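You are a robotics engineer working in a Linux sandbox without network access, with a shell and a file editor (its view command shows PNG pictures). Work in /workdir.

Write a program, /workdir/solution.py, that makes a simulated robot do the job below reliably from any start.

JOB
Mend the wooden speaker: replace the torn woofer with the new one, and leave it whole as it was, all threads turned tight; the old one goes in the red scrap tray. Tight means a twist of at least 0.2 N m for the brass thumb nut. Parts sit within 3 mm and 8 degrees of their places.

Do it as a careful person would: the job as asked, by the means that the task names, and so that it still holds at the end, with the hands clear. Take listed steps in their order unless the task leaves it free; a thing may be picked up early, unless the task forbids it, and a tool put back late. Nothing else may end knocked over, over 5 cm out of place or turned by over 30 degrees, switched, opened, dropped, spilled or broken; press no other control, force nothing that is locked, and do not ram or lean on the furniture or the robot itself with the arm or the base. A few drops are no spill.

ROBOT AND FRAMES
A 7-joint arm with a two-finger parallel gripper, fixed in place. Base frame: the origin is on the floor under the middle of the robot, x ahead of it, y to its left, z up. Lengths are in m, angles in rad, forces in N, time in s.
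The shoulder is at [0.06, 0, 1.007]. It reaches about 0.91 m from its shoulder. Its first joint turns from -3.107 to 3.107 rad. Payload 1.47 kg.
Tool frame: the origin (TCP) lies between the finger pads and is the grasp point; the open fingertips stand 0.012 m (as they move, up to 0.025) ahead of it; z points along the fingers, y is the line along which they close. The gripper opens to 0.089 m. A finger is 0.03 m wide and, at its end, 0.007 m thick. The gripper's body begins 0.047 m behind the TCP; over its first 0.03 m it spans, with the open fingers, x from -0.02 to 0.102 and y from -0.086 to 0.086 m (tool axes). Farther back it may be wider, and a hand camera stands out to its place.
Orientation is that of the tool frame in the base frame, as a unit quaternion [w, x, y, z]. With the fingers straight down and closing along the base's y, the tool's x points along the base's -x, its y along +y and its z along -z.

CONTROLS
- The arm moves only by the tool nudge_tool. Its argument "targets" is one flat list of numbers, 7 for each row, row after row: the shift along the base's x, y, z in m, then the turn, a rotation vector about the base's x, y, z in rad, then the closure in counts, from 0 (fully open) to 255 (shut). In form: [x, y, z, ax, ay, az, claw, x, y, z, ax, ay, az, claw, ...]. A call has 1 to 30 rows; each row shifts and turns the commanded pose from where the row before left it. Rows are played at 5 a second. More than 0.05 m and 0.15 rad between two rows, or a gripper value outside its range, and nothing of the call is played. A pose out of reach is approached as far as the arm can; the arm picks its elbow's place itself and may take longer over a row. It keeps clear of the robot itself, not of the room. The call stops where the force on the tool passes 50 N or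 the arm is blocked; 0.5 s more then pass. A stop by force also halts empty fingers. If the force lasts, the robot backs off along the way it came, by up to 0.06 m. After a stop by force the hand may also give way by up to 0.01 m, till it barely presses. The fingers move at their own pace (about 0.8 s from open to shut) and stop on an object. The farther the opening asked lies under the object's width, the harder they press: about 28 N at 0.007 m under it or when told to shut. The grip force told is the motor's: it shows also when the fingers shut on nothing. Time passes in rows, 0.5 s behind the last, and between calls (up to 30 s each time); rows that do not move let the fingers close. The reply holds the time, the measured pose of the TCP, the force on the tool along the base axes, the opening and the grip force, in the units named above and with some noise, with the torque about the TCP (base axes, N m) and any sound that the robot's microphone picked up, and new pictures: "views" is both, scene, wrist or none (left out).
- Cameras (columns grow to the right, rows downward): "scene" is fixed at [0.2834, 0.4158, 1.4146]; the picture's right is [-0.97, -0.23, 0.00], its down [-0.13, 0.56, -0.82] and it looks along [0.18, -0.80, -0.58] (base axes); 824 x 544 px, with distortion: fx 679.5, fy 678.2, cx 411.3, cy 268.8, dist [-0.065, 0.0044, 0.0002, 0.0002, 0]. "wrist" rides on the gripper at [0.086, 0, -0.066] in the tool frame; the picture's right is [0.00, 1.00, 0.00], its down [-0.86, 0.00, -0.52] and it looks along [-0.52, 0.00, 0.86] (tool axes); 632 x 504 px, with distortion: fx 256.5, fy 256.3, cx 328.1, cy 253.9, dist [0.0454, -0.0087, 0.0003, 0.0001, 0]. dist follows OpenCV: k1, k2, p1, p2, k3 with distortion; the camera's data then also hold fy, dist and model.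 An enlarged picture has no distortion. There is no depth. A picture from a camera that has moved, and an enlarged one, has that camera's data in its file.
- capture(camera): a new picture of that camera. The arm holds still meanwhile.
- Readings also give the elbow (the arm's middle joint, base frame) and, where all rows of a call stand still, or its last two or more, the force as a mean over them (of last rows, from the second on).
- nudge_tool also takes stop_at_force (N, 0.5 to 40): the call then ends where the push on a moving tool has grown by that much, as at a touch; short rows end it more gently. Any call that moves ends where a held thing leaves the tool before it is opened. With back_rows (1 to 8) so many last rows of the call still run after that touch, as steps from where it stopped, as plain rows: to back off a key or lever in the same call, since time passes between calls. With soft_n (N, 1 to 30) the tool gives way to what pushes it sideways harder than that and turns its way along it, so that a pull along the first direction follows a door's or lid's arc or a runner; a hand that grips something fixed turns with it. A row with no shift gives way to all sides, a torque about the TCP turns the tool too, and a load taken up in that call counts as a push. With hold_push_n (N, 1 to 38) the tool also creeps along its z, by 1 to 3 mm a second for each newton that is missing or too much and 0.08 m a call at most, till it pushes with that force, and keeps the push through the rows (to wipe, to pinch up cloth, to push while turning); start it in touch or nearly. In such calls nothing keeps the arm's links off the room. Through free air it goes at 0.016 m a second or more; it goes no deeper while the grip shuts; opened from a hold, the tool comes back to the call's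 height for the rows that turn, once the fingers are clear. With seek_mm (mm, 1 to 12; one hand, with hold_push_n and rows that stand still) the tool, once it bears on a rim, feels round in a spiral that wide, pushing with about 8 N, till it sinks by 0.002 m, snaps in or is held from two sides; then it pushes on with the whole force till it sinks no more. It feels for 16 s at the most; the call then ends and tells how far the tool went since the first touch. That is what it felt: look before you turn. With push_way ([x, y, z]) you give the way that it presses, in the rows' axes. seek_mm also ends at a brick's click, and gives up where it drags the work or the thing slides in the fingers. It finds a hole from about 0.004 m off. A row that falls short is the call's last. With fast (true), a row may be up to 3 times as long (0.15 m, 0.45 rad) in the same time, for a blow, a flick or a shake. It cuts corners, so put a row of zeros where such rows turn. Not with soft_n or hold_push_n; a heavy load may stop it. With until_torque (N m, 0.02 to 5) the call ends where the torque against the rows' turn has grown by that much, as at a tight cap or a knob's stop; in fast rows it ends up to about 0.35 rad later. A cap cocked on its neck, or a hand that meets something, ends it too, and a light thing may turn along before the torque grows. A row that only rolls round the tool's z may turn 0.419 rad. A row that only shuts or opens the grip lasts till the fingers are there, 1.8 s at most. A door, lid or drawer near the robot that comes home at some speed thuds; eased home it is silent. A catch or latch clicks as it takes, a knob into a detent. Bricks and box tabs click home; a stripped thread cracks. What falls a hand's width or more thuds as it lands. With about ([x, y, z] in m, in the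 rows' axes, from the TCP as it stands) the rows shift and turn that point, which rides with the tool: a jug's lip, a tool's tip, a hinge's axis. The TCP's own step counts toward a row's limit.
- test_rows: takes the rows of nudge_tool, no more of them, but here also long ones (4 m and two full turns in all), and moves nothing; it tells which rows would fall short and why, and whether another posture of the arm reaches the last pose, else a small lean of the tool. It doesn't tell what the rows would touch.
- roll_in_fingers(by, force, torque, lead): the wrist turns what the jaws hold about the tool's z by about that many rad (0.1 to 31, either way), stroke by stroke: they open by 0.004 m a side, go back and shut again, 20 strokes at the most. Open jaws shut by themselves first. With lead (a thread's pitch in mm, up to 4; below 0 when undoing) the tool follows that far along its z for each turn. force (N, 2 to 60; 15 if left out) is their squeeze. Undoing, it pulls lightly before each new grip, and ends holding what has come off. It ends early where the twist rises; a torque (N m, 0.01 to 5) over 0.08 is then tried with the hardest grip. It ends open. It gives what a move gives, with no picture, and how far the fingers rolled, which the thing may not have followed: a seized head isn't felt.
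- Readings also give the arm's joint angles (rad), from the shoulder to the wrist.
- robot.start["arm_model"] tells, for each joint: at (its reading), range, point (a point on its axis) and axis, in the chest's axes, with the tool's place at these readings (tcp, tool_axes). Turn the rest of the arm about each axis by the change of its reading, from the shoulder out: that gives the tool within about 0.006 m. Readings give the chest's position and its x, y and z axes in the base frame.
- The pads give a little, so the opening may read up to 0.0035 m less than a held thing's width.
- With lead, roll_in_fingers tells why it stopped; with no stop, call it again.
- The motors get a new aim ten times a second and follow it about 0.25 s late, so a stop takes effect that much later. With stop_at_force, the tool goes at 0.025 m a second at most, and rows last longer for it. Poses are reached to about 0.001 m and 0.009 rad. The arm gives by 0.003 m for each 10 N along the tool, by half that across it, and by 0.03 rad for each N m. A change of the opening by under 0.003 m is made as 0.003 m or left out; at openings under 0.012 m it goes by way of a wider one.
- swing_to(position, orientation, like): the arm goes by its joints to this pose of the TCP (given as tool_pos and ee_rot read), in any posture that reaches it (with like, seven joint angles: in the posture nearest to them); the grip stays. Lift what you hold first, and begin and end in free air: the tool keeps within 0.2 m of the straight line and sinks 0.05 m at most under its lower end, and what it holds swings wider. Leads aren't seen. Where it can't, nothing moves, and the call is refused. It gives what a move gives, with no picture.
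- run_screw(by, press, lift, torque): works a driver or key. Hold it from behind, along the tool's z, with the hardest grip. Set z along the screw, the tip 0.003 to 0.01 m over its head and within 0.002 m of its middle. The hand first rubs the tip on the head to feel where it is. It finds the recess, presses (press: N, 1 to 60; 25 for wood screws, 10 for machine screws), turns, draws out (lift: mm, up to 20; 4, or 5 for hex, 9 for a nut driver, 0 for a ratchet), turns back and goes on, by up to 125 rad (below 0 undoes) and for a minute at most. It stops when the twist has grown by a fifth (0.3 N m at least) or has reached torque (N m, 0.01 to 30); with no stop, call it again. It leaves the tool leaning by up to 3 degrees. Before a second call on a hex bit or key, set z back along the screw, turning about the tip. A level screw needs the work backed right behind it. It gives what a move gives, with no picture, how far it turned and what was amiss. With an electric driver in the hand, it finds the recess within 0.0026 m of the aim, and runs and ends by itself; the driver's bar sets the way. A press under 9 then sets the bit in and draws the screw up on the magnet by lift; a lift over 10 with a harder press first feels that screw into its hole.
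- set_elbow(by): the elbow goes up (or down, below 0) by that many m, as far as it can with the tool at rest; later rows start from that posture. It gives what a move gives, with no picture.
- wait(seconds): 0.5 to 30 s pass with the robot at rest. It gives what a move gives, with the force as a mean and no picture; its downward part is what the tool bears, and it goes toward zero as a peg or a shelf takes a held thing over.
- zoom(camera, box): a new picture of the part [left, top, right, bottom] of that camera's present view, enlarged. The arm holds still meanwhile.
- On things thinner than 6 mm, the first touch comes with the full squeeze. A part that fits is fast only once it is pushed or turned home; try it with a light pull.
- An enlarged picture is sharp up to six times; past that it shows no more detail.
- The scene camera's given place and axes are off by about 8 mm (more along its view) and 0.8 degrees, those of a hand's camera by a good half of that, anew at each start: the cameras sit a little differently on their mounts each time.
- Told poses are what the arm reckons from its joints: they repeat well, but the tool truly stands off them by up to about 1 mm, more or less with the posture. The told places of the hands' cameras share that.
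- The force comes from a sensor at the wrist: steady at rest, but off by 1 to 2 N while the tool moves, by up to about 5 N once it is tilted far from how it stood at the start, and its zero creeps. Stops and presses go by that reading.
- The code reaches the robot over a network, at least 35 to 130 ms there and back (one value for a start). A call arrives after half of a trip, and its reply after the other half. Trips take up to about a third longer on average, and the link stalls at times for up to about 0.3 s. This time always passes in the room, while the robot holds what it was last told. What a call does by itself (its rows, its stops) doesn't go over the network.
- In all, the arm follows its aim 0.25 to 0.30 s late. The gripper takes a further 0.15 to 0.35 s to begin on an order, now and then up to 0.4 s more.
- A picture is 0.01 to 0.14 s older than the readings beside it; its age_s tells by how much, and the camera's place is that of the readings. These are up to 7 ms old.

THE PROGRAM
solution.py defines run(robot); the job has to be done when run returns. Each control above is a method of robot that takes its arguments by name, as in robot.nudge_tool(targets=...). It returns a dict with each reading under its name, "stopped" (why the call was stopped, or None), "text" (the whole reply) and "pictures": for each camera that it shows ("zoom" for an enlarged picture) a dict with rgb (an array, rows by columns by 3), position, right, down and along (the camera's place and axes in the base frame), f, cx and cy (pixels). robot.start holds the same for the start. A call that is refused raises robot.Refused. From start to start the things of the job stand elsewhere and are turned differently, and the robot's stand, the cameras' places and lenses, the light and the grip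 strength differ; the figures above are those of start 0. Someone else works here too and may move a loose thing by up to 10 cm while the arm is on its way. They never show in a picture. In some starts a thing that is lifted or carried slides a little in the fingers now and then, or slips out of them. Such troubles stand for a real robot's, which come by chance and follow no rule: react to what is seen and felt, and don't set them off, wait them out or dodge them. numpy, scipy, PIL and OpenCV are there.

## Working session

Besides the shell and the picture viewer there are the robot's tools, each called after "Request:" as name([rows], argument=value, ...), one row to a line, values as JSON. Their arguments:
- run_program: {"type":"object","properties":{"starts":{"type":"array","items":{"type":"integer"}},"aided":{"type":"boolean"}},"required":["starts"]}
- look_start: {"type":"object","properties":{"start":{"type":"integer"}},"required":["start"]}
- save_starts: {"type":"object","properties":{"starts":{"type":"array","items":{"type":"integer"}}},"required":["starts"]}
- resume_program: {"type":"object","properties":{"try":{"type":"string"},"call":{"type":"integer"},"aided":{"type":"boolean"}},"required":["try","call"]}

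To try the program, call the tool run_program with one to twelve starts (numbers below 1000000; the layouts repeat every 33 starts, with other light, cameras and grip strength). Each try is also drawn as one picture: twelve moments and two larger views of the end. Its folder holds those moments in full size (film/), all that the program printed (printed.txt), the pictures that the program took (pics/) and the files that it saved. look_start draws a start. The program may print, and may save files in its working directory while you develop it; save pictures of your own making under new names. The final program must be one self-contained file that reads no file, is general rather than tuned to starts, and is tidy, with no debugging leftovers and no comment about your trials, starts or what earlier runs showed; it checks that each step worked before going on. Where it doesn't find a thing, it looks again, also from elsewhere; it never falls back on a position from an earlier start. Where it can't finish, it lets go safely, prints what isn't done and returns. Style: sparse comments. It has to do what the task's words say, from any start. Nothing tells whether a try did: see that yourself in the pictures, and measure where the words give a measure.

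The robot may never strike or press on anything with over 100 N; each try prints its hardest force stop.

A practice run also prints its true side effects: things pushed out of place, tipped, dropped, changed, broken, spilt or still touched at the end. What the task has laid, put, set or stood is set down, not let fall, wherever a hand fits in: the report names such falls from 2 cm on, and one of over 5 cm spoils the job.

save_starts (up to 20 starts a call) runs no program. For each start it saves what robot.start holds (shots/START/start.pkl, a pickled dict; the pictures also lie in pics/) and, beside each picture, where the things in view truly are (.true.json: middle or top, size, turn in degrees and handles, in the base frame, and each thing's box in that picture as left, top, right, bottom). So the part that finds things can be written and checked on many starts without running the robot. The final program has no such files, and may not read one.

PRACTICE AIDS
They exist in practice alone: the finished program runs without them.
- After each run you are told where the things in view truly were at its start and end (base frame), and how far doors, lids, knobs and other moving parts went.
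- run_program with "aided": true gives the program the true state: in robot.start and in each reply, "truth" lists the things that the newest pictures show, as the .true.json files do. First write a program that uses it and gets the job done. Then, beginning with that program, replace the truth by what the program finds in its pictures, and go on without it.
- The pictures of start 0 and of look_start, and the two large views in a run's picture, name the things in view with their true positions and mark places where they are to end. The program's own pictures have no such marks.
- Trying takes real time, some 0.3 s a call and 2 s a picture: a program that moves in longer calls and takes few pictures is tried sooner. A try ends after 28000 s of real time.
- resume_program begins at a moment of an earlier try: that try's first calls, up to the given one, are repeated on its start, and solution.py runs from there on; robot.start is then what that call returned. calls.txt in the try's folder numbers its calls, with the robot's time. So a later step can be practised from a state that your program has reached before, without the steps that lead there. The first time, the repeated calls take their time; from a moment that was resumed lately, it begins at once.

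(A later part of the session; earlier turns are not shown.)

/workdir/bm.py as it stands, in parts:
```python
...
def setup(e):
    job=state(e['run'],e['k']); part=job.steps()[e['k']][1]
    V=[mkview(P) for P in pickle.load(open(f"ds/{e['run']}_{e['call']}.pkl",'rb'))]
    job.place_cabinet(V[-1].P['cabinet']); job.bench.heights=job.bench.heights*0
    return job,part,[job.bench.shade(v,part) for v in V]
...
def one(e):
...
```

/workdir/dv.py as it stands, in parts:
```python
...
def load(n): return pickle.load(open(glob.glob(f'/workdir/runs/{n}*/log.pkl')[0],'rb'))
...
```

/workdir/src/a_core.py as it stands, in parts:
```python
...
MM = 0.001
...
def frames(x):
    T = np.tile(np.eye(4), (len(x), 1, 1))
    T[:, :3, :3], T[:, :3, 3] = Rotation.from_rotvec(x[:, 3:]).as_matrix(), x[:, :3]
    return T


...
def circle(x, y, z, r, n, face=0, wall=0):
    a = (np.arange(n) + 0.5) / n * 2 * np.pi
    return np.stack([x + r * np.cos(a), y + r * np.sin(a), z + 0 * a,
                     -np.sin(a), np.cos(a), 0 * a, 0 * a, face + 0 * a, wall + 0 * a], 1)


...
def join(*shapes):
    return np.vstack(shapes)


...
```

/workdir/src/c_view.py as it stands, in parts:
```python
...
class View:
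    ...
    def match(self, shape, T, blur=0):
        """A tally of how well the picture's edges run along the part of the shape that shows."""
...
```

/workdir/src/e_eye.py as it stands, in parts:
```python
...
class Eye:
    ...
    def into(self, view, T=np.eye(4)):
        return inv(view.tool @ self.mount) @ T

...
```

```bash
cd /workdir && sleep 420; while pgrep -f bm.py >/dev/null; do sleep 5; done; tail -n +108 o1.txt | grep -c "new ok"; tail -n +108 o1.txt | grep "new --"
cat > br.py <<'E'
from bm import *
def comp(job,V,shape,T):
    def best(shifts):
        shifts = frames(np.pad(shifts, ((0, 0), (0, 4))))
        t = [v.match(shape, shifts @ job.eye.into(v, T)) for v in V]
        return np.divide(*sum(one[:, np.argmax(np.divide(*one))] for one in t))
    return best(np.mgrid[-5:6, -5:6].reshape(2, -1).T * 0.2 * MM), best(circle(0, 0, 0, 3 * MM, 32)[:, :2])
out=[]
for e in E:
    f=f"ds/fit_{e['run']}_{e['call']}.pkl"
    if 'nut' not in e['name'] or not os.path.exists(f): continue
    T,s,err=pickle.load(open(f,'rb'))
    if T is None: continue
    job,part,V=setup(e); S=part.sides
    out.append((err<4,s,*comp(job,V,S,T),*comp(job,V,S[:-40],T),*comp(job,V,S[-40:],T),np.degrees(np.arccos(T[2,2])),e['run']+'_%d'%e['call']))
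for o in sorted(out): print(o[0],' '.join('%.2f'%x for x in o[1:-1]),o[-1])
E
```

```text
51
028_start41  458 clamp ring  pos1 old --  0.24 | new --  0.17 err 107.5 tilt 26/90 z 0.804  1+11s
028_start41  469 clamp ring  pos1 old --  0.24 | new --  0.15 err 101.0 tilt 11/90 z 0.804  1+12s
028_start41  500 clamp ring  pos1 old --  0.27 | new --  0.18 err 109.6 tilt 20/90 z 0.804  0+11s
028_start41  511 clamp ring  pos1 old --  0.23 | new --  0.14 err 107.3 tilt 4/90 z 0.804  1+13s
030_start53  235 thumb nut   pos1 old --  0.14 | new --  0.21 err 4.1 tilt 4/0 z 0.851  1+15s
031_start53  464 clamp ring  pos1 old --  0.24 | new --  0.17 err 110.1 tilt 8/61 z 0.798  1+11s
031_start53  473 clamp ring  pos1 old --  0.26 | new --  0.16 err 107.3 tilt 10/61 z 0.798  1+12s
031_start53  500 clamp ring  pos1 old --  0.21 | new --  0.16 err 110.1 tilt 7/61 z 0.798  0+10s
031_start53  509 clamp ring  pos1 old --  0.21 | new --  0.17 err 104.9 tilt 11/61 z 0.798  1+13s
```

```bash
cd /workdir && python br.py
```

```text
False 0.03 0.11 0.14 0.16 0.18 0.04 0.05 64.25 031_start59_439
False 0.11 0.17 0.16 0.24 0.21 -0.01 -0.02 84.23 030_start43_198
False 0.13 0.24 0.23 0.28 0.28 0.12 0.11 96.52 028_start52_420
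False 0.14 0.25 0.23 0.30 0.28 0.09 0.11 96.25 030_start61_574
False 0.16 0.26 0.23 0.36 0.34 -0.10 -0.06 104.47 028_start42_489
False 0.16 0.22 0.16 0.31 0.25 0.03 -0.00 118.60 030_start60_634
False 0.16 0.23 0.18 0.37 0.31 -0.20 -0.16 78.46 031_start67_327
False 0.17 0.18 0.10 0.23 0.13 0.06 0.06 60.83 031_start59_504
False 0.19 0.25 0.19 0.31 0.24 0.13 0.14 177.61 031_start64_446
False 0.21 0.21 0.11 0.26 0.13 0.14 0.16 3.67 030_start53_235
False 0.21 0.28 0.20 0.39 0.30 -0.11 -0.09 97.09 031_start67_356
True 0.17 0.19 0.11 0.24 0.13 0.18 0.18 3.99 031_start53_150
True 0.19 0.23 0.15 0.22 0.13 0.30 0.25 87.18 031_start67_271
True 0.23 0.25 0.15 0.29 0.16 0.25 0.16 80.97 031_start59_486
True 0.24 0.24 0.12 0.23 0.12 0.31 0.19 81.22 031_start59_430
True 0.26 0.27 0.15 0.33 0.19 0.15 0.13 5.19 028_start48_920
True 0.26 0.27 0.15 0.28 0.14 0.33 0.27 90.66 031_start67_253
True 0.26 0.24 0.11 0.29 0.12 0.12 0.11 2.73 028_start46_141
True 0.26 0.28 0.16 0.34 0.20 0.13 0.11 1.54 028_start48_929
True 0.26 0.30 0.19 0.31 0.18 0.36 0.27 79.44 030_start60_450
True 0.26 0.30 0.19 0.32 0.17 0.34 0.31 91.01 031_start67_196
True 0.26 0.31 0.21 0.33 0.20 0.37 0.27 80.80 030_start60_481
True 0.27 0.29 0.17 0.32 0.15 0.29 0.32 88.33 031_start60_450
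True 0.27 0.29 0.16 0.30 0.13 0.34 0.32 89.45 031_start67_235
True 0.28 0.31 0.19 0.33 0.19 0.33 0.22 129.53 031_start63_202
True 0.30 0.32 0.19 0.33 0.18 0.36 0.28 82.48 030_start60_517
True 0.30 0.30 0.15 0.32 0.13 0.33 0.29 128.04 031_start63_193
True 0.32 0.31 0.14 0.35 0.13 0.29 0.26 81.64 031_start59_421
True 0.34 0.34 0.18 0.37 0.17 0.32 0.24 80.64 030_start60_490
True 0.34 0.32 0.14 0.35 0.11 0.32 0.29 81.47 030_start60_499
True 0.34 0.33 0.15 0.36 0.12 0.32 0.28 89.95 031_start60_488
True 0.35 0.32 0.14 0.35 0.13 0.29 0.22 80.34 031_start59_393
True 0.35 0.34 0.16 0.42 0.18 0.10 0.12 1.29 030_start53_372
True 0.35 0.35 0.17 0.43 0.23 0.15 0.11 3.66 031_start65_264
True 0.36 0.35 0.16 0.40 0.16 0.31 0.26 89.84 031_start60_479
True 0.37 0.29 0.07 0.35 0.08 0.13 0.13 145.91 031_start66_214
True 0.37 0.32 0.12 0.39 0.14 0.16 0.12 143.59 031_start66_250
True 0.37 0.33 0.12 0.38 0.13 0.13 0.12 143.95 031_start66_241
True 0.37 0.36 0.16 0.44 0.21 0.11 0.12 3.58 031_start65_192
True 0.39 0.37 0.17 0.46 0.21 0.14 0.11 1.78 028_start48_613
True 0.40 0.36 0.14 0.45 0.18 0.08 0.13 178.65 030_start61_717
True 0.40 0.33 0.09 0.39 0.09 0.19 0.15 40.43 028_start41_198
True 0.41 0.39 0.18 0.48 0.23 0.13 0.12 3.12 027_start77_493
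True 0.42 0.35 0.10 0.44 0.15 0.09 0.12 177.70 030_start48_245
True 0.42 0.35 0.10 0.44 0.14 0.07 0.09 178.84 030_start48_277
True 0.42 0.39 0.17 0.42 0.16 0.35 0.24 89.93 030_start61_603
True 0.43 0.35 0.10 0.43 0.13 0.09 0.10 178.28 030_start48_268
True 0.43 0.42 0.20 0.52 0.27 0.13 0.10 0.52 027_start77_440
True 0.43 0.39 0.15 0.47 0.19 0.14 0.14 1.25 028_start52_238
True 0.44 0.42 0.18 0.45 0.18 0.37 0.27 88.96 031_start66_273
True 0.45 0.43 0.19 0.47 0.18 0.38 0.32 89.26 031_start66_282
True 0.48 0.42 0.16 0.54 0.21 0.14 0.09 1.13 028_start52_148
True 0.50 0.46 0.19 0.58 0.24 0.10 0.12 1.02 025_start89_403
True 0.51 0.44 0.15 0.54 0.18 0.14 0.13 1.66 028_start48_1070
```

```bash
cd /workdir && wc -l src/*.py && cat src/a_core.py src/b_parts.py
```

```text
   159 src/a_core.py
   174 src/b_parts.py
   178 src/c_view.py
   171 src/d_arm.py
   229 src/e_eye.py
   220 src/f_bench.py
   790 src/g_job.py
   103 src/z_dev.py
  2024 total
"""Replace the torn woofer of the wooden speaker and put the speaker together again."""
from dataclasses import dataclass, field, replace
from itertools import product

import cv2
import numpy as np
from scipy import ndimage
from scipy.optimize import least_squares
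from scipy.spatial.transform import Rotation

TABLE = 0.74
SHOULDER = np.array([0.06, 0.0, 1.007])
MM = 0.001
SIDES = (1, -1)


class Unfinished(Exception):
    """The job cannot go on."""


class Retry(Exception):
    """A step went wrong in a way that a fresh look and a fresh grip may mend."""


# ---------------------------------------------------------------- frames

def wrap(angle):
    return (angle + np.pi) % (2 * np.pi) - np.pi


def frame(shift=(0, 0, 0), turn=(0, 0, 0)):
    T = np.eye(4)
    T[:3, :3] = Rotation.from_rotvec(turn).as_matrix()
    T[:3, 3] = shift
    return T


def frames(x):
    T = np.tile(np.eye(4), (len(x), 1, 1))
    T[:, :3, :3], T[:, :3, 3] = Rotation.from_rotvec(x[:, 3:]).as_matrix(), x[:, :3]
    return T


def level(x, y, z, yaw=0.0):
    return frame((x, y, z), (0, 0, yaw))


def raised(T, dz):
    return frame((0, 0, dz)) @ T


def moved_to(T, position):
    return frame(np.asarray(position) - T[:3, 3]) @ T


def inv(T):
    return np.linalg.inv(T)


def apply(T, points):
    return np.asarray(points, float) @ T[:3, :3].T + T[:3, 3]


def spread_out(poses, points):
    return points @ np.swapaxes(poses[:, :3, :3], 1, 2) + poses[:, None, :3, 3]


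def turn_of(T):
    return Rotation.from_matrix(T[:3, :3]).as_rotvec()


def yaw_of(T):
    return np.arctan2(T[1, 0], T[0, 0])


def tilt_of(T):
    return np.arccos(np.minimum(1.0, abs(T[..., 2, 2])))


def gap(A, B):
    return np.linalg.norm(A[:2, 3] - B[:2, 3])


def bearing(p):
    return np.arctan2(p[..., 1] - SHOULDER[1], p[..., 0] - SHOULDER[0])


def radius(p):
    return np.hypot(p[..., 0] - SHOULDER[0], p[..., 1] - SHOULDER[1])


def polar(r, angle, z):
    return np.array([SHOULDER[0] + r * np.cos(angle), SHOULDER[1] + r * np.sin(angle), z])


def hand(position, yaw, lean=0.0):
    """Tool pose with the fingers down, x along yaw, and the tips swung towards x by lean."""
    return level(*position, yaw) @ frame(turn=(np.pi, 0, 0)) @ frame(turn=(0, lean, 0))


# ---------------------------------------------------------------- shapes
# A shape is an array of edge points: place (3), direction (3), the signed radius for the outline
# of a round rod, and what has to show with the edge: a face (1 top, -1 foot) or a wall (1 outer, -1 inner).

def circle(x, y, z, r, n, face=0, wall=0):
    a = (np.arange(n) + 0.5) / n * 2 * np.pi
    return np.stack([x + r * np.cos(a), y + r * np.sin(a), z + 0 * a,
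                     -np.sin(a), np.cos(a), 0 * a, 0 * a, face + 0 * a, wall + 0 * a], 1)


def knurl(z, r, n):
    ridges = circle(0, 0, z, r, n, wall=1)
    ridges[:, 3:6] = 0.01 * ridges[:, 3:6] + (0, 0, 1)
    return ridges


def line(p, q, n, r=0.0, face=0):
    p, q = np.array(p, float), np.array(q, float)
    places = p + (np.arange(n)[:, None] + 0.5) / n * (q - p)
    return np.hstack([places, np.tile([*(q - p) / np.linalg.norm(q - p), r, face, 0], (n, 1))])


def rod(p, q, n, r):
    return np.vstack([line(p, q, n, r), line(p, q, n, -r)])


def oblong(a, b, z, corner, n):
    return join(*[line((corner - a, s * b, z), (a - corner, s * b, z), n) for s in SIDES],
                *[line((s * a, corner - b, z), (s * a, b - corner, z), int(n * b / a)) for s in SIDES])


def join(*shapes):
    return np.vstack(shapes)


def placed(T, shape):
    return np.hstack([apply(T, shape[:, :3]), shape[:, 3:6] @ T[:3, :3].T, shape[:, 6:]])


# ---------------------------------------------------------------- bodies
# A body is a list of upright blocks. A block with a wall is hollow; with a slope, its top sinks inwards.

def block(a, b, low, high, at=(0, 0), corner=0.0, wall=1.0, slope=0.0):
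    return at, (a - corner, b - corner), corner, wall, low, high, slope


def drum(r, low, high, at=(0, 0), **details):
    return block(r, r, low, high, at, r, **details)


def distance(body, points):
    """From each point to a body; below 0 inside it."""
    least, z = np.inf, points[:, 2]
    for at, core, corner, wall, low, high, slope in body:
        x, y = (abs(points[:, :2] - at) - core).T
        out = np.hypot(np.maximum(x, 0), np.maximum(y, 0)) + np.minimum(np.maximum(x, y), 0) - corner
        over = (z - high - slope * np.minimum(out, 0)) / np.hypot(1, slope)
        least = np.minimum(least, np.max([out, -out - wall, low - z, over], 0))
    return least


# ---------------------------------------------------------------- the speaker's parts
# Each part's frame lies at the middle of its foot; the cabinet's x points to the tweeter.

BORE = -0.036
STUD = 0.069
POST = (0.042, 0.018)
TWEETER = (0.086, 0, 0.084)
SOCKETS = list(product((0.107, -0.107), (0.072, -0.072)))
PITCH = 1 * MM
TRAY_FLOOR = 4 * MM
FINGER = 0.025              # from the TCP to the tips of the nearly shut fingers
LEANS = np.arange(-0.3, 1.16, 0.05)     # how the hand can lean as it puts a part down


@dataclass(eq=False)
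class Part:
    name: str
    shape: np.ndarray
    body: list
    rings: tuple                # centre and radii of the circles that it is first found by
    repeat: float               # the turn after which it looks the same; 0 for the small, round parts
    size: tuple                 # half length, half width and height
    grip: tuple = (0, 0, 0)     # where the TCP goes
    yaws: tuple = (0, np.pi)    # the ways the hand may face on it, best first
    width: float = 0.0
    opening: float = 0.0
    seat: np.ndarray = None     # its place in the cabinet
    mesh: float = 0.0           # how far over its seat it meets its posts, studs or sockets
    push: float = 0.0           # the force that takes it home
    snaps: bool = False
    colour: str = ""
    sides: np.ndarray = None    # its shape from any side, if that has more edges
    wall: tuple = ()            # the heights between which it can be gripped
    off: np.ndarray = field(default_factory=frame)      # how it rests on the cabinet, from its seat
    pose: np.ndarray = None     # where it was last seen
    spot: np.ndarray = None     # where it is laid aside

    @property
    def small(self):
        return not self.repeat

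    def middle(self):
        return np.array((0, 0, np.mean(self.wall)) if self.small else self.rings[0], float)

    def has_knob(self):
        return abs(self.grip[0]) < self.width

    def alike(self, T):
        """The poses in which it looks as it does at T."""
        return [T @ level(0, 0, 0, yaw) for yaw in np.arange(0, 6.28, self.repeat or np.pi / 12)]

    def least_turned(self, T, old):
        return min(self.alike(T), key=lambda P: np.linalg.norm(turn_of(P @ inv(old))))

    def grips(self):
        """Tool poses in the part's frame; the hand leans only as far as it has to."""
        for size in np.arange(0, 1.1 if self.name.endswith("woofer") else 0.45, 0.05):
            for lean in {size, -size}:
                corner = FINGER * (np.cos(lean) - 1) + 0.014 * abs(np.sin(lean))
                for yaw in self.yaws:
                    yield level(*self.grip, yaw) @ hand((-0.014 * np.sin(lean), 0, corner), 0, lean)

    def odd_grips(self, choices):
        """For rows of numbers from -1 to 1: tool poses in the part's frame, the widths that they grip,
        and how far from the pads' edges they do."""
        yaw, lean, height, aside, depth, kind = choices.T
        zero, ends = 0 * yaw, self.small & (kind > 0.5)
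        height = np.where(ends, self.size[2] / 2, np.interp(height, (-1, 1), self.wall))
        lean = np.interp(lean, (-1, 1), (-np.pi, np.pi) if self.small else (-0.4, LEANS[-1]))
        aside, depth = 0.014 * aside, 0.008 + 0.007 * depth
        facing = self.yaws[0] + np.pi * (kind > 0) * (not self.small)
        grips = (frames(np.c_[zero, zero, height, zero, zero, np.pi * yaw])
                 @ frames(np.c_[zero + self.grip[0] * (not self.has_knob()), zero, zero, zero, zero, facing])
                 @ frames(np.c_[zero, zero, zero, np.pi + np.pi / 2 * ends * np.sign(kind - 0.75), zero, zero])
                 @ frames(np.c_[zero, zero, zero, zero, lean, zero])
                 @ frames(np.c_[aside, zero, depth - FINGER, zero, zero, zero]))
        return grips, np.where(ends, self.size[2], self.width), np.minimum(depth, 0.015 - abs(aside)) + 0.003 * ends

    def landings(self, grips):
        """For each lean and grip: the point of the bench under the part, from the TCP, and a price
        for letting go of it askew or aloft."""
        poses = np.array([hand((0, 0, 0), 0, lean) for lean in LEANS])[:, None] @ inv(grips)
        points = self.sides[::2, :3] if self.small else np.zeros((1, 3))
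        foot = (poses[..., 2, :3] @ points.T).min(-1) + poses[..., 2, 3]
        fall = np.maximum(foot + (FINGER * np.cos(LEANS) + 0.015 * abs(np.sin(LEANS)))[:, None], 0)
        under = poses[..., :3, :3] @ self.middle() + poses[..., :3, 3]
        under[..., 2] = foot - fall
        askew = np.arccos(np.clip(poses[..., 2, 2], -1, 1))
        topples = (askew > 0.45) + 2 * (askew > 1.82)
        return under, 3 * askew + 2 * topples + 400 * fall + 0.2 * abs(LEANS)[:, None]


def apart(part, A, B):
    """How far the part's points lie from each other in two poses, at the most."""
    return np.linalg.norm(apply(A, part.shape[:, :3]) - apply(B, part.shape[:, :3]), axis=1).max()


def cabinet_part():
    shape = join(circle(*TWEETER, 0.026, 48), circle(*TWEETER, 0.0123, 20), oblong(0.12, 0.085, 0.081, 0.02, 16))
    body = [block(0.12, 0.085, -1, 0.082, wall=0.037), drum(0.085, -1, 0.082, (BORE, 0), wall=0.038),
            block(0.054, 0.085, -1, 0.082, (0.066, 0)), drum(0.026, 0, 0.084, TWEETER[:2]),
            drum(0.0123, 0, 0.086, TWEETER[:2], slope=-0.6), *[drum(0.0065, 0, 0.092, at) for at in SOCKETS],
            *[drum(0.003, 0, top, (x, s * y)) for x, y, top in ((BORE, STUD, 0.113), (*POST, 0.098)) for s in SIDES]]
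    return Part("cabinet", shape, body, (TWEETER, (0.026, 0.0123)), 2 * np.pi, (0.12, 0.085, 0.113))


def tray_part():
    shape = join(oblong(0.0875, 0.07, 0.03, 0.018, 14), oblong(0.0845, 0.067, 0.03, 0.018, 14))
    body = [block(0.0875, 0.07, -1, 0.03, corner=0.012, wall=0.005), block(0.085, 0.067, -1, TRAY_FLOOR)]
    return Part("scrap tray", shape, body, ((0, 0, 0.02), ()), np.pi, (0.088, 0.07, 0.074))


def guard_part():
    wires = [rod((-0.1, y, 0.0415), (0.1, y, 0.0415), 14, 0.0012) for y in np.linspace(-0.05, 0.05, 6)]
    bars = [join(rod((-0.1, s * 0.072, 0.0412), (0.1, s * 0.072, 0.0412), 18, 0.0023),
                 rod((s * 0.107, -0.064, 0.0412), (s * 0.107, 0.064, 0.0412), 18, 0.0023),
                 rod((0, s * 0.02, 0.0407), (0, s * 0.066, 0.0407), 6, 0.0019)) for s in SIDES]
    legs = [rod((*at, 0.016), (*at, 0.032), 3, 0.0025) for at in SOCKETS]
    body = [block(0.11, 0.075, 0.038, 0.043), drum(0.0148, 0.04, 0.057), *[drum(0.003, 0, 0.04, at) for at in SOCKETS]]
    return Part("wire guard", join(*wires, *bars, *legs, circle(0, 0, 0.057, 0.011, 36)), body,
                ((0, 0, 0.057), (0.011,)), np.pi, (0.112, 0.077, 0.057), grip=(0, 0, 0.069), width=0.0296,
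                opening=0.046, seat=level(0, 0, 0.083), mesh=0.009, push=30, snaps=True, wall=(0.045, 0.054))


def cap_part(colour, side):
    shape = join(circle(0, 0, 0.0194, 0.007, 30), circle(0, 0, 0, 0.008, 30, -1, 1),
                 rod((0, 0, 0.001), (0, 0, 0.012), 4, 0.0079))
    sides = join(circle(0, 0, 0.0194, 0.007, 24, 1, 1), circle(0, 0, 0, 0.008, 24, -1, 1),
                 circle(0, 0, 0, 0.0032, 14, -1), rod((0, 0, 0), (0, 0, 0.017), 9, 0.0079))
    return Part(colour + " cap", shape, [drum(0.008, 0, 0.0194)], ((0, 0, 0.0194), (0.0072,)), 0, (0.008, 0.008, 0.02),
                grip=(0.004, 0, 0.032), width=0.016, opening=0.022, seat=level(POST[0], side * POST[1], 0.086),
                mesh=0.012, push=22, snaps=True, colour=colour, sides=sides, wall=(0.001, 0.017))


def nut_part(side):
    shape = join(circle(0, 0, 0.014, 0.0123, 40), circle(0, 0, 0.014, 0.0033, 16))
    sides = join(circle(0, 0, 0.014, 0.0123, 32, 1, 1), circle(0, 0, 0.014, 0.0033, 14, 1),
                 circle(0, 0, 0.006, 0.0127, 24, -1, 1), circle(0, 0, 0, 0.008, 26, -1, 1),
                 circle(0, 0, 0, 0.0033, 14, -1), rod((0, 0, 0.006), (0, 0, 0.013), 4, 0.013),
                 knurl(0.008, 0.0127, 19), knurl(0.012, 0.0127, 21))
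    body = [drum(0.013, 0.006, 0.014), drum(0.008, 0, 0.014)]
    return Part("thumb nut", shape, body, ((0, 0, 0.014), (0.0123, 0.0033)), 0, (0.013, 0.013, 0.014),
                grip=(0, 0, 0.0285), width=0.0255, opening=0.038, seat=level(BORE, side * STUD, 0.098),
                mesh=0.015, colour="brass", sides=sides, wall=(0.006, 0.0135))


def ring_face(z, face):
    outer = circle(0, 0, z, 0.0636, 90, face, 1)
    ears = [join(circle(0, s * STUD, z, 0.0036, 12, face), line((-0.01, s * 0.08, z), (0.01, s * 0.08, z), 8, 0, face),
                 *[line((x, s * 0.065, z), (x, s * 0.078, z), 7, 0, face) for x in (-0.012, 0.012)]) for s in SIDES]
    return join(outer[abs(outer[:, 0]) > 0.014], circle(0, 0, z, 0.0497, 70, face, -1), *ears)


def ring_part():
    top, foot = ring_face(0.012, 1), ring_face(0, -1)
    body = [drum(0.0636, 0, 0.012, wall=0.014), *[block(0.012, 0.01, 0, 0.012, (0, s * 0.07)) for s in SIDES]]
    return Part("clamp ring", top, body, ((0, 0, 0.012), (0.0636, 0.0497)), np.pi, (0.064, 0.08, 0.012),
                grip=(-0.0555, 0, 0.0275), yaws=(np.pi / 2, -np.pi / 2), width=0.016, opening=0.028,
                seat=level(BORE, 0, 0.086), mesh=0.027, push=5, sides=join(top, foot), wall=(0.001, 0.011))


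def woofer_part(name):
    tab = [join(circle(0.078, s * POST[1], 0.054, 0.0072, 16), circle(0.078, s * POST[1], 0.054, 0.0036, 10),
                line((0.056, s * 0.027, 0.054), (0.087, s * 0.027, 0.054), 10)) for s in SIDES]
    shape = join(circle(0, 0, 0.0523, 0.04, 70), circle(0, 0, 0.054, 0.056, 70), *tab,
                 line((0.089, -0.025, 0.054), (0.089, 0.025, 0.054), 14))
    shape[:, 7] = 1
    body = [drum(0.031, 0, 0.03), drum(0.042, 0.03, 0.0538, slope=0.77), drum(0.056, 0.05, 0.055, wall=0.015),
            block(0.018, 0.027, 0.05, 0.054, (0.071, 0)), drum(0.011, 0, 0.062, slope=-0.65)]
    return Part(name, shape, body, ((0, 0, 0.053), (0.04, 0.056)), 2 * np.pi, (0.089, 0.056, 0.069),
                grip=(0, 0, 0.071), yaws=tuple(sorted(np.arange(-12, 12) * np.pi / 12, key=abs)), width=0.022,
                opening=0.04, seat=level(BORE, 0, 0.032), mesh=0.05, push=6, wall=(0.04, 0.058))
```

```bash
cd /workdir && cat src/c_view.py src/d_arm.py
```

```text
# ---------------------------------------------------------------- pictures

def gripper_blocks(opening):
    """Corners of convex blocks, in the tool frame, that cover the fingers and the gripper's body."""
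    y, tip = opening / 2, finger_length(opening) + 0.001
    levels = [[(tip, 0.016, y, y + 0.009), (tip - 0.042, 0.016, y, y + 0.014)],
              [(tip - 0.036, 0.016, y, y + 0.02), (tip - 0.058, 0.02, y - 0.006, y + 0.032),
               (-0.05, 0.022, 0.0, y + 0.04)]]
    fingers = [[(s * x, side * b, z) for z, x, *across in block for b in across for s in SIDES]
               for block in levels for side in SIDES]
    body = [(x, s * 0.06, z) for x in (-0.04, 0.026) for s in SIDES for z in (-0.046, -0.07)]
    return [*fingers, body]


def finger_length(opening):
    return np.interp(opening, (0.03, 0.045, 0.07, 0.089), (0.025, 0.0235, 0.019, 0.012))


class View:
    """A picture of the hand's camera with the tool pose it was taken from."""

    def __init__(self, picture, tool, opening, mount):
        self.tool = tool
        self.rgb = np.ascontiguousarray(picture["rgb"], np.uint8)
        self.focal = np.array([picture["f"], picture.get("fy", picture["f"])], float)
        self.centre = np.array([picture["cx"], picture["cy"]], float)
        self.dist = np.array(picture.get("dist", np.zeros(5)), float)
        self.size = np.array(self.rgb.shape[1::-1])
        self.tone = cv2.GaussianBlur((self.rgb / np.float32(255)) ** np.float32(0.7), (0, 0), 0.9)
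        slope = np.linalg.norm(self.tone[1:, ::3] - self.tone[:-1, ::3], axis=2)
        self.grain = max(float(np.percentile(slope, 40)), 0.002)
        self.fields = {}
        self.opening = opening
        self.mask(mount)

    def mask(self, mount):
        self.clear = np.zeros(self.rgb.shape[:2], np.uint8)
        self.clear[3:-3, 3:-3] = 1
        for block in gripper_blocks(self.opening):
            corners = apply(inv(mount), block)
            u = corners[:, :2] / np.maximum(corners[:, 2:], 0.004) * self.focal + self.centre
            cv2.fillConvexPoly(self.clear, cv2.convexHull(u.astype(np.int32)), 0)
        self.depth = 9 * np.float32(self.clear)

    def rays(self, step):
        u = np.mgrid[step // 2:self.size[0]:step, step // 2:self.size[1]:step].T.astype(float)
        flat = cv2.undistortPoints(((u - self.centre) / self.focal).reshape(-1, 1, 2), np.eye(3), self.dist)
        return np.dstack([flat.reshape(u.shape), np.ones(u.shape[:2])])

    def pixels(self, points):
        depth = np.maximum(points[..., 2], 1e-4)
        x, y = points[..., 0] / depth, points[..., 1] / depth
        k1, k2, p1, p2, _ = self.dist
        rr = x * x + y * y
        gain = 1 + rr * (k1 + rr * k2)
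        u = np.stack([x * gain + 2 * p1 * x * y + p2 * (rr + 2 * x * x),
                      y * gain + 2 * p2 * x * y + p1 * (rr + 2 * y * y)], -1)
        return np.where((rr < 3)[..., None], u * self.focal + self.centre, -1000.0)

    def outline(self, shape, T):
        """Pixels, normals and pixels per metre of a shape; T (or a stack) leads into the camera."""
        turn = np.swapaxes(T[..., :3, :3], -1, -2)
        points = shape[:, :3] @ turn + T[..., None, :3, 3]
        ways = shape[:, 3:6] @ turn
        if shape[:, 6].any():
            side = np.cross(ways, points)
            points = points + side * shape[:, 6:7] / (np.linalg.norm(side, axis=-1, keepdims=True) + 1e-9)
        u = self.pixels(points)
        along = self.pixels(points + 1e-4 * ways) - u
        along /= np.linalg.norm(along, axis=-1, keepdims=True) + 1e-12
        return u, along[..., ::-1] * (-1, 1), self.focal[0] / np.maximum(points[..., 2], 0.02)

    def shown(self, shape, T, u):
        """Which points of a shape are in the picture, not hidden and not turned away."""
        outward = np.cross(shape[:, 3:6], (0, 0, 1)) * shape[:, 8:]
        eye = -np.einsum("...ji,...j->...i", T[..., :3, :3], T[..., :3, 3])
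        wall = eye @ outward.T > (shape[:, :3] * outward).sum(1)
        face = (eye[..., 2:] - shape[:, 2]) * shape[:, 7] > 0
        depth = np.maximum(T[..., 2, :3] @ shape[:, :3].T + T[..., 2, 3:], 0)
        # A wide, flat thing seen edge-on would fit any straight edge.
        eye = eye - shape[:, :3].mean(0)
        facing = (abs(eye[..., 2:]) > 0.3 * np.linalg.norm(eye, axis=-1, keepdims=True)) | (np.ptp(shape[:, 0]) < 0.05)
        return (face | wall | ~shape[:, 7:].any(1)) & facing & (self.sample(self.depth, u) > depth)

    def sample(self, image, u):
        flat = u.reshape(-1, u.shape[-2], 2).astype(np.float32)
        values = cv2.remap(image, flat[..., 0], flat[..., 1], cv2.INTER_LINEAR)
        return values.reshape(u.shape[:-1] + image.shape[2:])

    def cells(self, u):
        return tuple(np.moveaxis(np.clip(u + 0.5, 0, self.size - 1).astype(int), -1, 0)[::-1])

    def edges(self, shape, T, span):
        """The edge next to each point of the shape, sought within span metres along its normal."""
        u, normal, scale = self.outline(shape, T)
        width = np.clip(span * scale, 1.5, 40)[:, None]
        steps = np.arange(-np.ceil(width.max()) - 1, np.ceil(width.max()) + 1.1, 0.5)
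        track = u[:, None] + steps[:, None] * normal[:, None]
        along = (normal[:, ::-1] * (1, -1))[:, None]
        profile = sum(self.sample(self.tone, track + k * along) for k in (-2, -1, 0, 1, 2)) / 5
        slope = np.linalg.norm(profile[:, 2:] - profile[:, :-2], axis=2)
        before, here, after, steps = slope[:, :-2], slope[:, 1:-1], slope[:, 2:], steps[2:-2]
        peak = (here >= before) & (here > after) & (here > 1.5 * self.grain) & (abs(steps) <= width)
        peak &= (self.sample(self.clear, track[:, 2:-2]) > 0) & self.shown(shape, T, u)[:, None]
        best = np.argmax(peak * np.sqrt(here) * np.exp(-(steps / width) ** 2), 1)
        pick = np.arange(len(best)), best
        bend = np.minimum(before[pick] - 2 * here[pick] + after[pick], -1e-9)
        offset = steps[best] + np.clip(0.25 * (before[pick] - after[pick]) / bend, -0.5, 0.5)
        return u + offset[:, None] * normal, normal, scale, peak[pick]

    def match(self, shape, T, blur=0):
        """A tally of how well the picture's edges run along the part of the shape that shows."""
        if blur not in self.fields:
            edges = edge_field(self.tone, self.grain)
            self.fields[blur] = cv2.GaussianBlur(edges, (0, 0), blur) if blur else edges
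        u, normal, _ = self.outline(shape, T)
        edges, shown = self.sample(self.fields[blur], u), self.shown(shape, T, u)
        nx, ny = normal[..., 0], normal[..., 1]
        agreement = edges[..., 0] * (nx * nx - ny * ny) + edges[..., 1] * 2 * nx * ny
        return tally(agreement, shown)

    def nearness(self, shape, poses, reach):
        """As match, for many poses, but any edge within reach pixels that runs the right way counts."""
        angles = np.arange(8) * np.pi / 4
        agreement = edge_field(self.tone, self.grain) @ np.float32([np.cos(angles), np.sin(angles)])
        disc = cv2.getStructuringElement(cv2.MORPH_ELLIPSE, (2 * round(reach) + 1,) * 2)
        near = np.dstack([cv2.blur(cv2.dilate(np.maximum(agreement[..., k], 0) ** 2, disc), (round(reach) + 1,) * 2)
                          for k in range(8)])
        scores = []
        for T in np.array_split(poses, 1 + len(poses) // 1000):
            u, normal, _ = self.outline(shape, T)
            way = np.round(np.arctan2(normal[..., 1], normal[..., 0]) * 8 / np.pi).astype(int) % 8
            scores.append(tally(near[(*self.cells(u), way)], self.shown(shape, T, u)))
        return np.hstack(scores)


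def tally(agreement, shown):
    """The sum that was reached and the one that could have been; hidden points count a little."""
    return np.array([(agreement * shown).sum(-1), 0.75 * shown.sum(-1) + 0.25 * shown.shape[-1]])


def edge_field(tone, grain):
    """Edge directions as doubled angles, of length near 1 on the crest of a clear edge."""
    gx = cv2.Sobel(tone, cv2.CV_32F, 1, 0, scale=0.125)
    gy = cv2.Sobel(tone, cv2.CV_32F, 0, 1, scale=0.125)
    xx, yy, xy = (gx * gx).sum(2), (gy * gy).sum(2), (gx * gy).sum(2)
    power = xx + yy
    norm = 0.5 * power + 0.5 * cv2.dilate(power, np.ones((5, 5), np.uint8)) + (2 * grain) ** 2
    return np.dstack([(xx - yy) / norm, 2 * xy / norm]).astype(np.float32)


def fit(sights, start, sigma, spans):
    """Robust least squares on edge distances. sights: (view, shape, params -> pose in camera)."""
    start, sigma = np.array(start, float), np.array(sigma, float)
    x = start.copy()
    for span in spans:
        found = [view.edges(shape, pose(x), span) for view, shape, pose in sights]

        def misses(x):
            return np.concatenate([
                (((view.outline(shape, pose(x))[0] - u) * normal).sum(1) / scale)[ok]
                for (view, shape, pose), (u, normal, scale, ok) in zip(sights, found)])

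        pixel = np.concatenate([1 / scale[ok] for _, _, scale, ok in found])
        if len(pixel) < 8:
            break
        slack = np.maximum(span / 4, 0.6 * pixel)
        miss = misses(x)
        J = np.stack([(misses(x + 1e-5 * e) - miss) / 1e-5 for e in np.eye(len(x))], 1)
        step = np.zeros(len(x))
        for _ in range(8):
            left = (miss + J @ step) / slack
            weight = 1 / (2 * slack * (1 + left ** 2)) ** 2
            step = -np.linalg.solve((J.T * weight) @ J + np.diag(sigma ** -2),
                                    (J.T * weight) @ miss + (x - start) / sigma ** 2)
        x = x + step
    return x


# ---------------------------------------------------------------- the arm

FULL_OPENING = 0.089
REACH = 0.642
ROLL_LIMIT = 2.7
SWEEP_LIMIT = 1.93          # beyond this bearing the folded arm meets the robot's own body


def wrist_of(T):
    return T[..., :3, 3] - 0.247 * T[..., :3, 2]


def stretch(T):
    """How far the arm has to stretch from the shoulder for this tool pose."""
    wrist = wrist_of(T) - SHOULDER
    along = (wrist * T[..., :3, 2]).sum(-1)
    return np.hypot(along, np.sqrt(np.maximum((wrist ** 2).sum(-1) - along ** 2, 0)) - 0.076)


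def within_reach(T):
    while stretch(T) > REACH + 0.003 and radius(T[:3, 3]) > 0.3:
        T = moved_to(T, polar(radius(T[:3, 3]) - 0.002, bearing(T[:3, 3]), T[2, 3]))
    return T


def heading(T):
    return np.arctan2(T[..., 0, 1], -T[..., 1, 1])


def roll_of(T):
    """About the angle of the arm's last joint."""
    return wrap(bearing(T[..., :3, 3]) - heading(T))


def workable(T, lift):
    """Whether the hand can stand at T and go straight up from there."""
    lean, roll, wrist = np.hypot(T[..., 0, 2], T[..., 1, 2]), abs(roll_of(T)), wrist_of(T)
    # Unless the hand leans sideways, the wrist's joint hangs under it.
    joint = wrist[..., 2] - 0.076 * lean * (abs(roll - 1.6) > 0.45)
    return ((np.maximum(stretch(T), stretch(raised(T, lift))) < REACH) & (roll < ROLL_LIMIT)
            & (radius(T[..., :3, 3]) > 0.3 + 0.25 * lean) & (joint > TABLE + 0.105)
            & (abs(bearing(wrist)) < SWEEP_LIMIT + np.interp(radius(wrist), (0.33, 0.55), (0, 0.35))))


def erect(T):
    """A steeply leaning hand stands up before it travels."""
    return within_reach(hand(T[:3, 3], heading(T))) if tilt_of(T) > 0.85 and radius(T[:3, 3]) < 0.75 else T


def between(A, B, share):
    return moved_to(frame(turn=share * turn_of(B @ inv(A))) @ A, A[:3, 3] + share * (B[:3, 3] - A[:3, 3]))


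def straight(A, B, step):
    length, turn = np.linalg.norm(B[:3, 3] - A[:3, 3]), np.linalg.norm(turn_of(B @ inv(A)))
    n = int(max(1, np.ceil(length / step), np.ceil(turn / 0.13)))
    return [between(A, B, k / n) for k in range(1, n + 1)]


def arc(A, B, last_joint, step):
    """Poses from A to B round the shoulder, with the last joint kept in its range."""
    a, b = (np.array([radius(T[:3, 3]), bearing(T[:3, 3]), T[2, 3], roll_of(T),
                      *turn_of(inv(hand(T[:3, 3], heading(T))) @ T)]) for T in (A, B))
    a[3] = last_joint + wrap(a[3] - last_joint)
    d = b - a
    length = np.linalg.norm([d[0], d[1] * max(a[0], b[0]), d[2]])
    turn = abs(d[1] - d[3]) + np.linalg.norm(d[4:])
    n = int(max(1, np.ceil(length / step), np.ceil(turn / 0.125)))
    steps = [a + d * k / n for k in range(1, n + 1)]
    return [within_reach(hand(polar(*s[:3]), s[1] - s[3]) @ frame(turn=s[4:])) for s in steps]


class Arm:
    def __init__(self, robot):
        self.robot = robot
        self.claw = 0.0
        self.heard = ""
        self.read(robot.start)

    def read(self, reply):
        w, x, y, z = reply["ee_rot"]
        self.tool = frame(reply["tool_pos"], Rotation.from_quat([x, y, z, w]).as_rotvec())
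        self.force, self.torque, self.text = np.array(reply["ft_force"]), np.array(reply["torque"]), reply["text"]  #dbg
        self.opening = reply["gripper_width"]
        self.joints = np.array(reply["joint angles"])
        self.stopped = reply["stopped"] or ""
        self.heard += "".join(line for line in reply["text"].splitlines() if "heard" in line)
        return not self.stopped

    @property
    def height(self):
        return self.tool[2, 3]

    def play(self, rows, **options):
        """Plays rows of shift and turn; False if the arm was stopped."""
        # The robot rounds each row to four places, so what is left over goes into the next.
        rows = np.diff(np.round(np.cumsum([np.zeros(6), *rows], 0), 4), axis=0)
        for first in range(0, len(rows), 30):
            targets = [float(v) for row in rows[first:first + 30] for v in (*row, self.claw)]
            if not self.read(self.robot.nudge_tool(targets=targets, **options)):
                return False
        return True

    def follow(self, poses, step=0.045, **options):
        rows, last = [], self.tool
        for pose in poses:
            for T in straight(last, pose, step):
                rows.append([*(T[:3, 3] - last[:3, 3]), *turn_of(T @ inv(last))])
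                last = T
        return self.play(rows, **options)

    def move(self, T, step=0.04, **options):
        return self.follow([T], step, **options)

    def rise(self, dz, step=0.02, **options):
        return self.move(within_reach(raised(self.tool, dz)), step, **options)

    def is_at(self, T, distance, angle):
        return (np.linalg.norm((T[:3, 3] - self.tool[:3, 3]) * (1, 1, 0.5)) < distance
                and np.linalg.norm(turn_of(T @ inv(self.tool))) < angle)

    def settle(self, T, distance=0.45 * MM):
        for share in (1.0, 0.7, 0.6, 0.5):
            if self.is_at(T, distance, 0.007):
                break
            self.move(between(self.tool, T, share), 0.015, stop_at_force=8)
        log('   settled', share, diff(T, self.tool))  #dbg

    def route(self, T, cruise, step):
        up, over = (within_reach(raised(P, max(0, cruise - P[2, 3]))) for P in (self.tool, T))
        return [up, erect(up), *arc(erect(up), erect(over), self.joints[6], step), over]

    def travel(self, T, cruise, step):
        """Up to the cruising height, across, and gently down to T."""
        way = self.route(T, cruise, step)
        over = way[-1]
        if not self.follow(way):
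            return False
        if abs(self.joints[4]) > 0.3:
            self.read(self.robot.set_elbow(by=0.2))
        # Near the shoulder the first and third joints can wind up against each other.
        if abs(self.joints[2]) > 1.2 or not self.is_at(over, 0.02, 0.1):
            log('   off course', diff(over, self.tool), self.joints)  #dbg
            self.rise(0.05)
            self.swing(within_reach(raised(over, 0.05)))
            log('   swung', diff(over, self.tool), self.joints)  #dbg
            if not (self.is_at(raised(over, 0.05), 0.05, 0.1) and self.move(over)):
                return False
        return over[2, 3] < T[2, 3] + MM or self.move(within_reach(T), 0.02, stop_at_force=7)

    def swing(self, T):
        x, y, z, w = Rotation.from_matrix(T[:3, :3]).as_quat()
        like = [bearing(T[:3, 3]), 0.0, 0.0, 1.6, 0.0, 1.2, roll_of(T)]
        try:
            return self.read(self.robot.swing_to(position=T[:3, 3].tolist(), orientation=[w, x, y, z],
                                                 like=[float(q) for q in like]))
        except self.robot.Refused:
            return False

    def set_claw(self, opening):
        """The opening for the moves to come."""
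        self.claw = float(np.clip(255 * (1 - opening / FULL_OPENING), 0, 255))

    def grip(self, opening):
        self.set_claw(opening)
        return self.play([np.zeros(6)])

    def rest(self, seconds=0.5):
        return self.read(self.robot.wait(seconds=seconds))
```

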